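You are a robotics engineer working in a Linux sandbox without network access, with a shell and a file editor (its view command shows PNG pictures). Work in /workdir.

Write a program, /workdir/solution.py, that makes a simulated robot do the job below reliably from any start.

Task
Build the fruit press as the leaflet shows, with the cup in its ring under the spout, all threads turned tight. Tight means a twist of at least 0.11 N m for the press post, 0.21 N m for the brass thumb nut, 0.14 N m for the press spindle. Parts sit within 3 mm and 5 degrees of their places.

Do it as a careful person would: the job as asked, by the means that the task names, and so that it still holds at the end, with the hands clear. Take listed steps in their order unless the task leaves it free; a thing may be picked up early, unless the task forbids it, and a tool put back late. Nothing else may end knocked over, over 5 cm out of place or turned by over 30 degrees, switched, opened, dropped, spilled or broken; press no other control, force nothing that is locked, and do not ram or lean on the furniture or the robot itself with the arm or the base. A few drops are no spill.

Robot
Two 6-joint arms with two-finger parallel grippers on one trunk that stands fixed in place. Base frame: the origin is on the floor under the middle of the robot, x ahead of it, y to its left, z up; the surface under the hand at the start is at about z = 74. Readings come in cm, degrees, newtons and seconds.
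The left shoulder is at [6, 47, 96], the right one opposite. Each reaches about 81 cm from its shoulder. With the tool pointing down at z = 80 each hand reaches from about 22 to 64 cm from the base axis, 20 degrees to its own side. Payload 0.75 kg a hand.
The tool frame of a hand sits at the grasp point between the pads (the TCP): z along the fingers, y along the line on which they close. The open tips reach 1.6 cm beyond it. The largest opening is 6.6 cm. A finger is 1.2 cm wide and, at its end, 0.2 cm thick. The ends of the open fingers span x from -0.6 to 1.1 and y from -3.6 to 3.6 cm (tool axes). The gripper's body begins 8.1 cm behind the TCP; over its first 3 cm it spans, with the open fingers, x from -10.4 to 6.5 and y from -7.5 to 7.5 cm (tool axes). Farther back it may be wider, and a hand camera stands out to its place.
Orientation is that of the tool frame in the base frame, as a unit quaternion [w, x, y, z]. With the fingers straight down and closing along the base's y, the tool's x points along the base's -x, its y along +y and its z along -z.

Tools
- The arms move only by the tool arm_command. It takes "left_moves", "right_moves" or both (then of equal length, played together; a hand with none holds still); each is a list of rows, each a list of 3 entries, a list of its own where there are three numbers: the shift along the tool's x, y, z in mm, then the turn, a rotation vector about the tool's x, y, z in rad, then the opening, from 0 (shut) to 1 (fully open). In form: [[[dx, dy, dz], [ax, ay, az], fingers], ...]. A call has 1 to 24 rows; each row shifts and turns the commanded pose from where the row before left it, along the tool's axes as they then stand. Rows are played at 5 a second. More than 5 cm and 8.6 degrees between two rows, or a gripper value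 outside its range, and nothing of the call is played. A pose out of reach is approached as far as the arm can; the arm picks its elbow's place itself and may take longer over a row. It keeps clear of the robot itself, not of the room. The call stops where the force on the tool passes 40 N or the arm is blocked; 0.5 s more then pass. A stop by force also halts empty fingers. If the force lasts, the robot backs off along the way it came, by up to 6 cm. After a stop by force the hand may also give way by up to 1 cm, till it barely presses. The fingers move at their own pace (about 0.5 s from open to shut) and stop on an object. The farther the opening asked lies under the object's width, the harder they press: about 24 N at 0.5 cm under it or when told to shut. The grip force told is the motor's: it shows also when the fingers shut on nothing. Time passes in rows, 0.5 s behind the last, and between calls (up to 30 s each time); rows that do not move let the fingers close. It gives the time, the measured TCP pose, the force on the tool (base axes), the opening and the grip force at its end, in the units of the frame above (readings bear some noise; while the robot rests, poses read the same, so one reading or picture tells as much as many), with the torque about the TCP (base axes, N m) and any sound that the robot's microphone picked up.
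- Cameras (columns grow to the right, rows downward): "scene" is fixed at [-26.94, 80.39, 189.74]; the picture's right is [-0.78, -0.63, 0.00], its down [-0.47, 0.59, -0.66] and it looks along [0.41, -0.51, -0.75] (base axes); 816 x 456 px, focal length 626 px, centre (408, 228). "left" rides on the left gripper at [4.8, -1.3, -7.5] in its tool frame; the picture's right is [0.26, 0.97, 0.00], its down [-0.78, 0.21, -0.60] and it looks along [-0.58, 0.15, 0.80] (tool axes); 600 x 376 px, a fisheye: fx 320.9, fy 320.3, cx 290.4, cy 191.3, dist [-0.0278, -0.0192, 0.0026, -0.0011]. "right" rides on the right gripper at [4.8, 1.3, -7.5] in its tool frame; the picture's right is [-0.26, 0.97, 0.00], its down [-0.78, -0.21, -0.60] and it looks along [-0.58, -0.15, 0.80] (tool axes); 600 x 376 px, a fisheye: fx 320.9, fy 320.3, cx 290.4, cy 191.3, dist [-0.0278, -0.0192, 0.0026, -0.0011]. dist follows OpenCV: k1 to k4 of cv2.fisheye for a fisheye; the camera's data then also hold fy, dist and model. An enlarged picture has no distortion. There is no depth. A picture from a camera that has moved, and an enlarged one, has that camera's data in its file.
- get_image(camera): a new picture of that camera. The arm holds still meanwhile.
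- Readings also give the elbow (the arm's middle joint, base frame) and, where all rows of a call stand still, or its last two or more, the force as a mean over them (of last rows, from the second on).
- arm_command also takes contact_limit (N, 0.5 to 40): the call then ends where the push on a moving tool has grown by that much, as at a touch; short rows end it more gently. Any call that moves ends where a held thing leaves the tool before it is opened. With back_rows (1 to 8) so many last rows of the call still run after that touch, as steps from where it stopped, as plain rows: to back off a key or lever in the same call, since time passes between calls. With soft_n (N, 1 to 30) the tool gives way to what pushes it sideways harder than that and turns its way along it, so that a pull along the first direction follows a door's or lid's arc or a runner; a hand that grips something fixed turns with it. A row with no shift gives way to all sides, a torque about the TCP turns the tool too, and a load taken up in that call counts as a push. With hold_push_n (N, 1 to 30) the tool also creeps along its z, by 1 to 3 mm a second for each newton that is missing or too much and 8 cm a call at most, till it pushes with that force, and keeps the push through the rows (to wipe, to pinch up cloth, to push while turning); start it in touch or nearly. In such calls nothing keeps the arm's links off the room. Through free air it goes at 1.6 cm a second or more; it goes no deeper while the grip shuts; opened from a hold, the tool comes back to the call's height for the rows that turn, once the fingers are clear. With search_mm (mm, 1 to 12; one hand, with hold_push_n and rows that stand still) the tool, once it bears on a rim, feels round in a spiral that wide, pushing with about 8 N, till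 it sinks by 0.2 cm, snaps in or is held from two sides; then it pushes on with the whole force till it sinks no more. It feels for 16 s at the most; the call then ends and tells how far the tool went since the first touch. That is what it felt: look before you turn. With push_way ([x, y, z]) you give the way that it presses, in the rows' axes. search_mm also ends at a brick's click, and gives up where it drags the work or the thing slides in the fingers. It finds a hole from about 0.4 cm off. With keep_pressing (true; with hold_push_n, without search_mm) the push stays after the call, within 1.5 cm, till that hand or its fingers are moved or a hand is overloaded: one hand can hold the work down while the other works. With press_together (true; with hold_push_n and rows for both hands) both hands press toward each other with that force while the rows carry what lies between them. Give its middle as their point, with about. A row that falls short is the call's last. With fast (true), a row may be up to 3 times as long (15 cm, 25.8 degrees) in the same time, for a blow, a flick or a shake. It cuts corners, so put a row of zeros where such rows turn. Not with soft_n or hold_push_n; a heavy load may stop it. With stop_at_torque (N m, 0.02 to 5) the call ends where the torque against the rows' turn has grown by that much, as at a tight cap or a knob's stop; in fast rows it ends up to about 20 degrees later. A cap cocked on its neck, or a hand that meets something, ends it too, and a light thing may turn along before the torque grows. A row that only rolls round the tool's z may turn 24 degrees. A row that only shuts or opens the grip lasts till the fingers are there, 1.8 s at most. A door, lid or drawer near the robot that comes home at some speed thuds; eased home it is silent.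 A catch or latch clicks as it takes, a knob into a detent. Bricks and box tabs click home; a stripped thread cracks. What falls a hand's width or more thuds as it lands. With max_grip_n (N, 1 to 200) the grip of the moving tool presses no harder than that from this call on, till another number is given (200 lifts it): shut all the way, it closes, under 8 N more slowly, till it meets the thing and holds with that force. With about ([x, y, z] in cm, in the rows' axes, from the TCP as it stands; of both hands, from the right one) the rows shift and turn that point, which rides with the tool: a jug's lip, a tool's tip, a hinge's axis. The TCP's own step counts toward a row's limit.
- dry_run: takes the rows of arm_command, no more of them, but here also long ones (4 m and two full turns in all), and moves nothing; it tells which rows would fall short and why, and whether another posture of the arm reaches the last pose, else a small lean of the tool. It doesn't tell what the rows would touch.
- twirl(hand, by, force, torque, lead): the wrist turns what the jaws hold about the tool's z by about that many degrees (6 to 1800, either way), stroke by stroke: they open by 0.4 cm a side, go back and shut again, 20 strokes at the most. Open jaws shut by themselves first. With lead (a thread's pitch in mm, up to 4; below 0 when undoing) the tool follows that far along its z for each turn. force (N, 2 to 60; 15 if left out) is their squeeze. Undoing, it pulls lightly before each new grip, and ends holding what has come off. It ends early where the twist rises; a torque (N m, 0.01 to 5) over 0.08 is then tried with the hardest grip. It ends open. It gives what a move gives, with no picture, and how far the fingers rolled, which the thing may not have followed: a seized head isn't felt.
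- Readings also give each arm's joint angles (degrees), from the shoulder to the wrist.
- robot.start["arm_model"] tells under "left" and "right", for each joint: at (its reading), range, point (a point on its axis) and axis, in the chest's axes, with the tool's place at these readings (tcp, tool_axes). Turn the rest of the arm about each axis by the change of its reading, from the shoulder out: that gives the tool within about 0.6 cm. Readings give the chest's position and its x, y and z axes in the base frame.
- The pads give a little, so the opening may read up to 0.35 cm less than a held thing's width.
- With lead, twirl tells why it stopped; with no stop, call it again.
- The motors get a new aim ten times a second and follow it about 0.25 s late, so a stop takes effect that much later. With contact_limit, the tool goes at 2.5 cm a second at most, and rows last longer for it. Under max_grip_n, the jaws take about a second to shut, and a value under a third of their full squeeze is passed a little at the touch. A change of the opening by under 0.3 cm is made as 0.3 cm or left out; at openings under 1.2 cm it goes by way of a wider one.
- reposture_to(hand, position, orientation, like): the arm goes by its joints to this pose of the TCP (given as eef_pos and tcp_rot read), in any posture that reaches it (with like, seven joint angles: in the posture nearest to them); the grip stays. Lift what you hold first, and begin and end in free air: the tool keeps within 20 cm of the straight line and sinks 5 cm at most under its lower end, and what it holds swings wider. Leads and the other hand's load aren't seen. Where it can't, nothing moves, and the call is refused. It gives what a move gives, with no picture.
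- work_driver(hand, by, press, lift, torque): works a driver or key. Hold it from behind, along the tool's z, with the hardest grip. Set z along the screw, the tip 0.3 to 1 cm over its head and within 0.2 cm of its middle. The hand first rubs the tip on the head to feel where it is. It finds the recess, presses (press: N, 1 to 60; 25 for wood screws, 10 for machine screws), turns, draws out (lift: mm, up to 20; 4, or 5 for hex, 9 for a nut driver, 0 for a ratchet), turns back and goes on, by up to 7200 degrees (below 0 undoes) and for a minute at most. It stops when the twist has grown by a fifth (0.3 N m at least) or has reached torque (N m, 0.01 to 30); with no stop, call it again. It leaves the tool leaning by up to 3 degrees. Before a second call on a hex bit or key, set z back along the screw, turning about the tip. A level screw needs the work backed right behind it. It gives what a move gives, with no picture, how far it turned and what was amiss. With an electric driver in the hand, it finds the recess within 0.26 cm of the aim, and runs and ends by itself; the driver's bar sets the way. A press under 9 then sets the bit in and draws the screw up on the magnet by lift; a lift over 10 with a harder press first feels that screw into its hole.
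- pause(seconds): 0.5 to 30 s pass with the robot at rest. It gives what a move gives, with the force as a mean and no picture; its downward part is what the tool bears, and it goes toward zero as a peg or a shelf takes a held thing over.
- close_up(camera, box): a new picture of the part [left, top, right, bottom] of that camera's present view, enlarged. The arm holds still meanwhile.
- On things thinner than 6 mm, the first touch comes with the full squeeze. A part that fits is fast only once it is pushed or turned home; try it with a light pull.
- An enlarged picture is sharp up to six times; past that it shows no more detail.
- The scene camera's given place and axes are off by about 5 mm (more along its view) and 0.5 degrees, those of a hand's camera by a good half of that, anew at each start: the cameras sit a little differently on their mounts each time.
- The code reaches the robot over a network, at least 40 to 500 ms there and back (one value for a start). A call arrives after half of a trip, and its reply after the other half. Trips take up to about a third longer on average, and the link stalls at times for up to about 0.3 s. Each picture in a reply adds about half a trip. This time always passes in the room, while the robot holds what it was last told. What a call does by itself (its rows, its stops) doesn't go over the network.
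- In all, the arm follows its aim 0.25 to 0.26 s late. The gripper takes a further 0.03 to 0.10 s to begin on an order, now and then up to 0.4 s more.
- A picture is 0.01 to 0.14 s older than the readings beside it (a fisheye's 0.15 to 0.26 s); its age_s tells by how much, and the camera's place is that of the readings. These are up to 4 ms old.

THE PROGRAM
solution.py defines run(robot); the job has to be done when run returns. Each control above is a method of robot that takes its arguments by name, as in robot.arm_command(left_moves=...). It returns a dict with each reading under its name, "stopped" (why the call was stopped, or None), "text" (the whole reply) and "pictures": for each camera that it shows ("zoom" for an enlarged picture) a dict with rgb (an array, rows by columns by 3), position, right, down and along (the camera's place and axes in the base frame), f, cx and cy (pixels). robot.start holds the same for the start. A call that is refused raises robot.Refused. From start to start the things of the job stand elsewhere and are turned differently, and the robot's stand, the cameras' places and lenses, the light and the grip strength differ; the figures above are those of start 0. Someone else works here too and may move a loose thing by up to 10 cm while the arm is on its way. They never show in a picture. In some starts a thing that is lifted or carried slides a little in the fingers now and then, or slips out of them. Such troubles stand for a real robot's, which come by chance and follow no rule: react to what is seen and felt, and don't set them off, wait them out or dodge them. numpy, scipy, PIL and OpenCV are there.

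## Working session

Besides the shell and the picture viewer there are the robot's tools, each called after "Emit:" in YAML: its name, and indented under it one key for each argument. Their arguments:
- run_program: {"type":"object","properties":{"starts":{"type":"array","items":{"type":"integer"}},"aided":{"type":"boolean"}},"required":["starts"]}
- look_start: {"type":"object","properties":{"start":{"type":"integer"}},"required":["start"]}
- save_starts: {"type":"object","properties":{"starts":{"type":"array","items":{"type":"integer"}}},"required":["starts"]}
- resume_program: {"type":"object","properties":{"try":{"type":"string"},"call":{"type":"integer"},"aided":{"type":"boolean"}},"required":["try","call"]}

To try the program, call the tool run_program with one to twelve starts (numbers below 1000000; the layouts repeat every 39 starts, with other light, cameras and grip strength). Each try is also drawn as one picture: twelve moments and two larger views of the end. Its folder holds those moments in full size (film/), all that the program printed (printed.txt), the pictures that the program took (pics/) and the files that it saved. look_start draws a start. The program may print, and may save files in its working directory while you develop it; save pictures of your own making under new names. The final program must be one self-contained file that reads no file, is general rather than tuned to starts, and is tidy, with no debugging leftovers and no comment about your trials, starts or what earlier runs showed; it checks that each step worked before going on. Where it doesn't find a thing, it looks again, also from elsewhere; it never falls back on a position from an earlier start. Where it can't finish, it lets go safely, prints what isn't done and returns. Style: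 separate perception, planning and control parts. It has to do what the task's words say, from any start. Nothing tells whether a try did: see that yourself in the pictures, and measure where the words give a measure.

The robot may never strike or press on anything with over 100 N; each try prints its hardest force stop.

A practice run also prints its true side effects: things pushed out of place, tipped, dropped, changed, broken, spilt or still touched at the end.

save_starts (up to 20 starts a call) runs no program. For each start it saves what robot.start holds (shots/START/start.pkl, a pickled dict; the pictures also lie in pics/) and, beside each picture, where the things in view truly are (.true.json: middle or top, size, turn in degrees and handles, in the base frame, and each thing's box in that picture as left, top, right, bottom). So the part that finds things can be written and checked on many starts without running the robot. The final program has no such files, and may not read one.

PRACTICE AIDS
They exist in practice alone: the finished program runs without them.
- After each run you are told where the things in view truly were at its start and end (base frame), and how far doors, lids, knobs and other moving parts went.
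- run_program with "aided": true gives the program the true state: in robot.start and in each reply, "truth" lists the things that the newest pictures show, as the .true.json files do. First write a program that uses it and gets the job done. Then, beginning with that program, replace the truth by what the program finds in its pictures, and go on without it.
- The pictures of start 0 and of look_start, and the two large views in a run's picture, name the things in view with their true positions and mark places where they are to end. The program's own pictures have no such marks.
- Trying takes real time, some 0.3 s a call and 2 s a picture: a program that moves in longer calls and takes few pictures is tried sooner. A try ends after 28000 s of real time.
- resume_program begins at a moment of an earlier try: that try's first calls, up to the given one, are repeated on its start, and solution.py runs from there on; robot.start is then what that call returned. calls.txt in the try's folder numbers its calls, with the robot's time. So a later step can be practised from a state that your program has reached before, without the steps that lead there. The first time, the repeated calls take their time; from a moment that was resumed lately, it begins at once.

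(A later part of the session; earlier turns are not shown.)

```bash
cd /workdir; ls; wc -l src/*.py dev/*.py
```

```text
dev
pics
runs
shots
solution.py
src
start0
tools
view
   185 src/a_geometry.py
   121 src/b_robot.py
   342 src/c_parts.py
   312 src/d_vision.py
   236 src/e_scene.py
   254 src/f_planning.py
   158 src/g_control.py
   223 src/h_job.py
    11 dev/e1.py
     6 dev/e10.py
    24 dev/e11.py
     4 dev/e12.py
    29 dev/e2.py
    15 dev/e3.py
    37 dev/e4.py
    55 dev/e5.py
    26 dev/e6.py
    23 dev/e7.py
    15 dev/e8.py
    12 dev/e9.py
    78 dev/harness.py
    68 dev/k0.py
    34 dev/lib.py
   109 dev/m0.py
    26 dev/m1.py
    29 dev/m2.py
    29 dev/m3.py
    28 dev/m4.py
    38 dev/m_base.py
    69 dev/m_parts.py
     8 dev/sh.py
     8 dev/t1.py
    10 dev/t10.py
     3 dev/t11.py
    28 dev/t12.py
    30 dev/t13.py
    34 dev/t14.py
    22 dev/t15.py
     8 dev/t16.py
    10 dev/t17.py
    30 dev/t18.py
     8 dev/t19.py
    25 dev/t2.py
    15 dev/t20.py
    20 dev/t21.py
     7 dev/t22.py
    11 dev/t23.py
    19 dev/t24.py
    10 dev/t25.py
     8 dev/t26.py
    33 dev/t27.py
    15 dev/t28.py
    45 dev/t29.py
     7 dev/t3.py
    13 dev/t30.py
    21 dev/t4.py
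    13 dev/t5.py
    13 dev/t6.py
    14 dev/t7.py
    23 dev/t8.py
    15 dev/t9.py
  3122 total
```

```bash
cd /workdir; cat src/a_geometry.py src/b_robot.py
```

```text
"""Builds the fruit press of the leaflet with two soft, roughly calibrated arms.

Lengths are in cm and joint angles in degrees. A pose is a 4 x 4 matrix; a twist is a shift and a rotation vector.
"""
import functools
import itertools
import math
from collections import namedtuple

import cv2
import numpy as np

# ======================================================================================================================
# Geometry
# ======================================================================================================================

inv = np.linalg.inv
norm = np.linalg.norm
UP = np.array([0.0, 0.0, 1.0])


def pose(place=(0, 0, 0), axes=None):
    """A pose, or a stack of poses, from places and rotation matrices."""
    place, axes = np.asarray(place, float), np.eye(3) if axes is None else axes
    result = np.zeros(np.broadcast_shapes(place.shape[:-1], axes.shape[:-2]) + (4, 4))
    result[..., :3, :3], result[..., :3, 3], result[..., 3, 3] = axes, place, 1
    return result


def shift(x=0.0, y=0.0, z=0.0):
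    return pose(np.stack(np.broadcast_arrays(x, y, z), -1))


def turn(axis, degrees):
    """A turn, or a stack of turns, about the x, y or z axis."""
    angle = np.radians(degrees)
    i, j = {"x": (1, 2), "y": (2, 0), "z": (0, 1)}[axis]
    result = np.zeros(np.shape(angle) + (4, 4)) + np.eye(4)
    result[..., i, i] = result[..., j, j] = np.cos(angle)
    result[..., j, i] = np.sin(angle)
    result[..., i, j] = -result[..., j, i]
    return result


def standing(x, y, z, yaw=0.0):
    return shift(x, y, z) @ turn("z", yaw)


def from_twist(twist):
    return pose(twist[:3], cv2.Rodrigues(np.array(twist[3:], float))[0])


def to_twist(frame):
    axes = frame[..., :3, :3]
    sine = (axes[..., [2, 0, 1], [1, 2, 0]] - axes[..., [1, 2, 0], [2, 0, 1]]) / 2
    length = norm(sine, axis=-1, keepdims=True)
    angle = np.arctan2(length, (np.trace(axes, axis1=-2, axis2=-1)[..., None] - 1) / 2)
    return np.concatenate([frame[..., :3, 3], sine * angle / np.maximum(length, 1e-12)], -1)


def adjoint(frame):
    """The matrix that carries a small twist out of a frame into its parent."""
    axes = frame[:3, :3]
    return np.block([[axes, np.cross(frame[:3, 3], axes.T).T], [np.zeros((3, 3)), axes]])


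def spread(shifts, degrees):
    """The covariance of a twist, from its standard deviations along and about the axes."""
    return np.diag(np.r_[np.ones(3) * shifts, np.radians(np.ones(3) * degrees)] ** 2)


def spread_about(frame, pivot, shifts, degrees):
    """The covariance of a frame's twist when it may shift along the axes of a pivot and turn about them."""
    carry = adjoint(inv(frame) @ pivot)
    return carry @ spread(shifts, degrees) @ carry.T


def moved(frame, points):
    return np.asarray(points, float) @ np.swapaxes(frame[..., :3, :3], -1, -2) + (
        frame[..., None, :3, 3] if np.ndim(points) > 1 else frame[..., :3, 3])


def quaternion_of(frame):
    vector = cv2.Rodrigues(frame[:3, :3].copy())[0].ravel()
    return [math.cos(norm(vector) / 2), *(vector / norm(vector) * math.sin(norm(vector) / 2)).tolist()]


def grid(*ranges):
    """All combinations of some values, one flat array for each."""
    return [values.ravel() for values in np.meshgrid(*ranges, indexing="ij")]


def squared_up(axes):
    left, _, right = np.linalg.svd(axes)
    return left @ right


def yaw_of(frame):
    return math.degrees(math.atan2(frame[1, 0], frame[0, 0]))


def lean_of(frame):
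    return math.degrees(math.acos(min(1.0, frame[2, 2])))


def wrapped(degrees, period=360):
    return (degrees + period / 2) % period - period / 2


def gap_between(first, second):
    """How far two poses are apart, in cm and in degrees."""
    twist = to_twist(inv(first) @ second)
    return norm(twist[..., :3], axis=-1), np.degrees(norm(twist[..., 3:], axis=-1))


def between(first, second, shares):
    twist = to_twist(inv(first) @ second)
    return np.array([first @ from_twist(twist * share) for share in shares])


class Solids:
    """A set of blocks and tubes. An item is (pose of the middle, half sizes, bore); a block's bore is below zero."""

    def __init__(self, items):
        self.inward = inv(np.array([item[0] for item in items]).reshape(-1, 4, 4))
        self.half = np.array([item[1] for item in items], float).reshape(-1, 1, 3)
        self.bore = np.array([item[2] for item in items], float).reshape(-1, 1)

    def _distances(self, points, chosen):
        local, half, bore = moved(self.inward[chosen], points), self.half[chosen], self.bore[chosen]
        over = np.abs(local) - half
        radius = np.hypot(local[..., 0], local[..., 1])
        wall = np.maximum(radius - half[..., 0], np.where(bore > 0, bore - radius, -np.inf))
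        x, y, z = np.where(bore < 0, over[..., 0], wall), np.where(bore < 0, over[..., 1], wall.clip(None, 0)), over[..., 2]
        outside = np.sqrt(x.clip(0) ** 2 + y.clip(0) ** 2 + z.clip(0) ** 2)
        return outside + np.maximum(np.maximum(x, z), np.where(bore < 0, y, x)).clip(None, 0)

    def clearance(self, centres, radii, enough):
        """For each set of balls, their least distance to the solids, up to the distance that is enough."""
        result = np.full(len(centres), float(enough))
        middles = centres.mean(1)
        extent = (norm(centres - middles[:, None], axis=2) + radii).max(1)
        near = self._distances(middles, slice(None)) < extent + enough
        for k in np.flatnonzero(near.any(1)):
            sets = np.flatnonzero(near[k])
            distances = self._distances(centres[sets].reshape(-1, 3), [k]).reshape(len(sets), -1)
            result[sets] = np.minimum(result[sets], (distances - radii).min(1))
        return result

    def hide(self, eye, points, skin=0.03):
        """Which points cannot be seen from the eye."""
        start = moved(self.inward, [eye])
        ray = moved(self.inward, points) - start + 1e-9
        half = self.half - skin
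        ends = (-half - start) / ray, (half - start) / ray
        enter, leave = np.minimum(*ends).max(2).clip(0), np.maximum(*ends).min(2).clip(None, 1)
        square = (ray[..., :2] ** 2).sum(2)
        nearest = -(ray[..., :2] * start[..., :2]).sum(2) / square
        miss = ((start[..., :2] + nearest[..., None] * ray[..., :2]) ** 2).sum(2)
        outer = np.where(self.bore < 0, np.inf, np.sqrt((half[..., 0] ** 2 - miss).clip(0) / square))
        inner = np.where(self.bore > 0, np.sqrt(((self.bore + skin) ** 2 - miss).clip(0) / square), 0)
        enter, leave = np.maximum(enter, nearest - outer), np.minimum(leave, nearest + outer)
        return ((enter < np.minimum(leave, nearest - inner)) | (np.maximum(enter, nearest + inner) < leave)).any(0)


def block(x, y, z, frame=np.eye(4)):
    """A solid block over three ranges."""
    ranges = np.sort(np.array([x, y, z], float))
    return frame @ pose(ranges.mean(1)), np.ptp(ranges, axis=1) / 2, -1.0


def tube(radius, z, bore=0.0, frame=np.eye(4)):
    return frame @ shift(z=np.mean(z)), np.array([radius, radius, np.ptp(z) / 2]), bore


def corners_of(item):
    middle, half, bore = item
    around = np.sqrt(2 if bore < 0 else 1.17) * np.exp(1j * np.pi / 4 * np.arange(1, 9, 2 if bore < 0 else 1))
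    return moved(middle, [half * [at.real, at.imag, z] for at in around for z in (-1, 1)])


def placed(frame, items):
    return [(frame @ middle, half, bore) for middle, half, bore in items]


# ======================================================================================================================
# The robot's build
# ======================================================================================================================

SIDES = {"left": 1, "right": -1}
UPPER_ARM, ELBOW_BEND, FOREARM, HAND_LENGTH = 30.594, 11.31, 30.0, 19.97
JOINT_RANGE = np.array([[-170, -98, 24, -169, 6, -169], [170, 70, 172, 169, 123, 169]], float)
FULL_OPENING, FINGER_TIP, PAD_MIDDLE = 6.6, 1.6, 0.3


class Chain:
    """The build of one arm. Its joints, its camera and its stand may be off their drawing by a little."""

    def __init__(self, hand, mount):
        self.hand, self.side, self.stated_mount = hand, SIDES[hand], mount
        self.adjust(np.zeros(18))

    def adjust(self, errors):
        self.offsets, self.mount = errors[:6], self.stated_mount @ from_twist(errors[6:12])
        self.stand = shift(6.0, 47.0 * self.side, 96.0) @ from_twist(errors[12:])
        return self

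    def frames(self, joints):
        """The poses of elbow, wrist and tool for joint readings, which may be stacked."""
        side, q = self.side, np.moveaxis(joints + self.offsets, -1, 0)
        elbow = self.stand @ turn("z", -side * q[0]) @ turn("y", q[1] + ELBOW_BEND) @ shift(z=UPPER_ARM)
        wrist = elbow @ turn("y", q[2] - ELBOW_BEND) @ shift(z=FOREARM)
        return elbow, wrist, wrist @ turn("z", -side * q[3]) @ turn("y", q[4]) @ standing(0, 0, HAND_LENGTH, -side * q[5])

    def tool(self, joints):
        return self.frames(joints)[2]

    def camera(self, joints):
        return self.tool(joints) @ self.mount

    def joints_for(self, tool):
        """Joint readings for tool poses, elbow up and wrist bent down; NaN where the arm is too short."""
        side, tool = self.side, inv(self.stand) @ tool
        x, y, z = np.moveaxis(tool[..., :3, 3] - HAND_LENGTH * tool[..., :3, 2], -1, 0)
        cosine = (x * x + y * y + z * z - UPPER_ARM ** 2 - FOREARM ** 2) / (2 * UPPER_ARM * FOREARM)
        bend = np.arccos(np.where(np.abs(cosine) <= 1, cosine, np.nan))
        rise = np.arctan2(np.hypot(x, y), z) - np.arctan2(FOREARM * np.sin(bend), UPPER_ARM + FOREARM * np.cos(bend))
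        swing = np.arctan2(y, x)
        rest = turn("y", -np.degrees(rise + bend)) @ turn("z", -np.degrees(swing)) @ tool
        joints = [-side * swing, rise, bend, -side * np.arctan2(rest[..., 1, 2], rest[..., 0, 2]),
                  np.arccos(rest[..., 2, 2].clip(-1, 1)), -side * np.arctan2(rest[..., 2, 1], -rest[..., 2, 0])]
        return np.degrees(np.stack(joints, -1)) + [0, -ELBOW_BEND, ELBOW_BEND, 0, 0, 0] - self.offsets

    def jacobian(self, joints):
        """The tool's twist, in its own axes, for a degree of each joint."""
        return to_twist(inv(self.tool(joints)) @ self.tool(joints + 0.01 * np.eye(6))).T / 0.01

    def bearing_to(self, place):
        return math.degrees(math.atan2(*(place[:2] - self.stand[:2, 3])[::-1]))

    def solids(self, joints, opening):
        elbow, wrist, tool = self.frames(joints)
        return [tube(5.0, (-UPPER_ARM, 3), frame=elbow), tube(3.6, (-FOREARM, 3), frame=wrist),
                *placed(tool, hand_solids(opening))]


DRAWN = {hand: Chain(hand, np.eye(4)) for hand in SIDES}


def joint_room(joints):
    """How many degrees the joint that is nearest to an end of its range has left."""
    return np.nan_to_num(np.minimum(joints - JOINT_RANGE[0], JOINT_RANGE[1] - joints), nan=-99).min(-1)


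def pointing(place, bearing=0.0, tilt=0.0, roll=0.0):
    """A tool pose: fingers down, swung out by tilt toward the bearing, then rolled about themselves."""
    return pose(place) @ turn("z", bearing) @ turn("y", 180 - np.asarray(tilt)) @ turn("z", roll)


def pinching(place, bearing, tilt, depth):
    """A tool pose like pointing, with the place between the pads at some depth from their tips."""
    return pointing(place, bearing, tilt) @ shift(-PAD_MIDDLE, 0, np.subtract(depth, FINGER_TIP))


def finger_section(z):
    """A finger's range across (x) and outward from half the opening (y) at a place along it."""
    along = [-7.5, -5.6, -4.4, FINGER_TIP]
    return [np.interp(z, along, ends) for ends in
            ([-1.9, -2.5, -2.6, -0.25], [1.9, 2.6, 2.6, 0.85], [0.6, 0.6, 0.5, 0.0], [2.5, 2.5, 2.45, 0.2])]


def finger_corners(opening, sign, stations):
    sections = [(z, finger_section(z)) for z in stations]
    return np.array([(x, sign * (opening / 2 + y), z) for z, ends in sections for x in ends[:2] for y in ends[2:]])


def finger_balls(opening):
    """Balls (x, y, z, radius) that fill both fingers."""
    balls = []
    for z in (1.5, 1.1, 0.5, -0.2, -1.1, -2.2, -3.4, -4.7, -6.3):
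        left, right, inner, outer = finger_section(z)
        radius = (outer - inner) / 2 + 0.02
        balls += [(x, sign * (opening + inner + outer) / 2, z, radius)
                  for x in np.linspace(left + 0.8 * radius, right - 0.8 * radius, 3) for sign in (1, -1)]
    return np.array(balls)


def body_balls(hand):
    """Balls that fill the gripper's rail, its camera, the bracket opposite and the wrist."""
    rail = [(x, y, -8.8, 1.55) for x in (-0.8, 0.8) for y in np.linspace(-6.4, 6.4, 8)]
    camera = [(5.4, -1.3 * SIDES[hand], -8.4, 1.3), (3.2, -1.3 * SIDES[hand], -8.8, 0.8)]
    bracket = [(-8.4, -0.9, -11.6, 2.3), (-8.4, 0.9, -11.6, 2.3), (-5.0, 0, -12.3, 1.6), (-2.8, 0, -9.8, 1.5)]
    return np.array(rail + camera + bracket + [(-0.8, 0, -11.8, 3.0), (0, 0, -15, 3.7), (0, 0, -19.5, 3.6)])


def hand_solids(opening, wider=0.0):
    """Solids round a hand, in its tool's frame, whose fingers may open wider."""
    solids = [tube(3.8, (-HAND_LENGTH - 2, -9)), block((-10.4, -2), (-2.3, 2.3), (-13.7, -9.3)),
              block((-2.0, 2.0), (-7.6, 7.6), (-10, -7.3)), block((2, 6.5), (-2.4, 2.4), (-9.5, -7.2))]
    for near, far in itertools.pairwise((FINGER_TIP, 0.8, -0.2, -1.5, -3, -7.3)):
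        left, right, _, outer = finger_section(max(far, -4.4))
        solids += [block((left, right), (sign * opening / 2, sign * ((opening + wider) / 2 + outer)), (far, near))
                   for sign in (1, -1)]
    return solids
```

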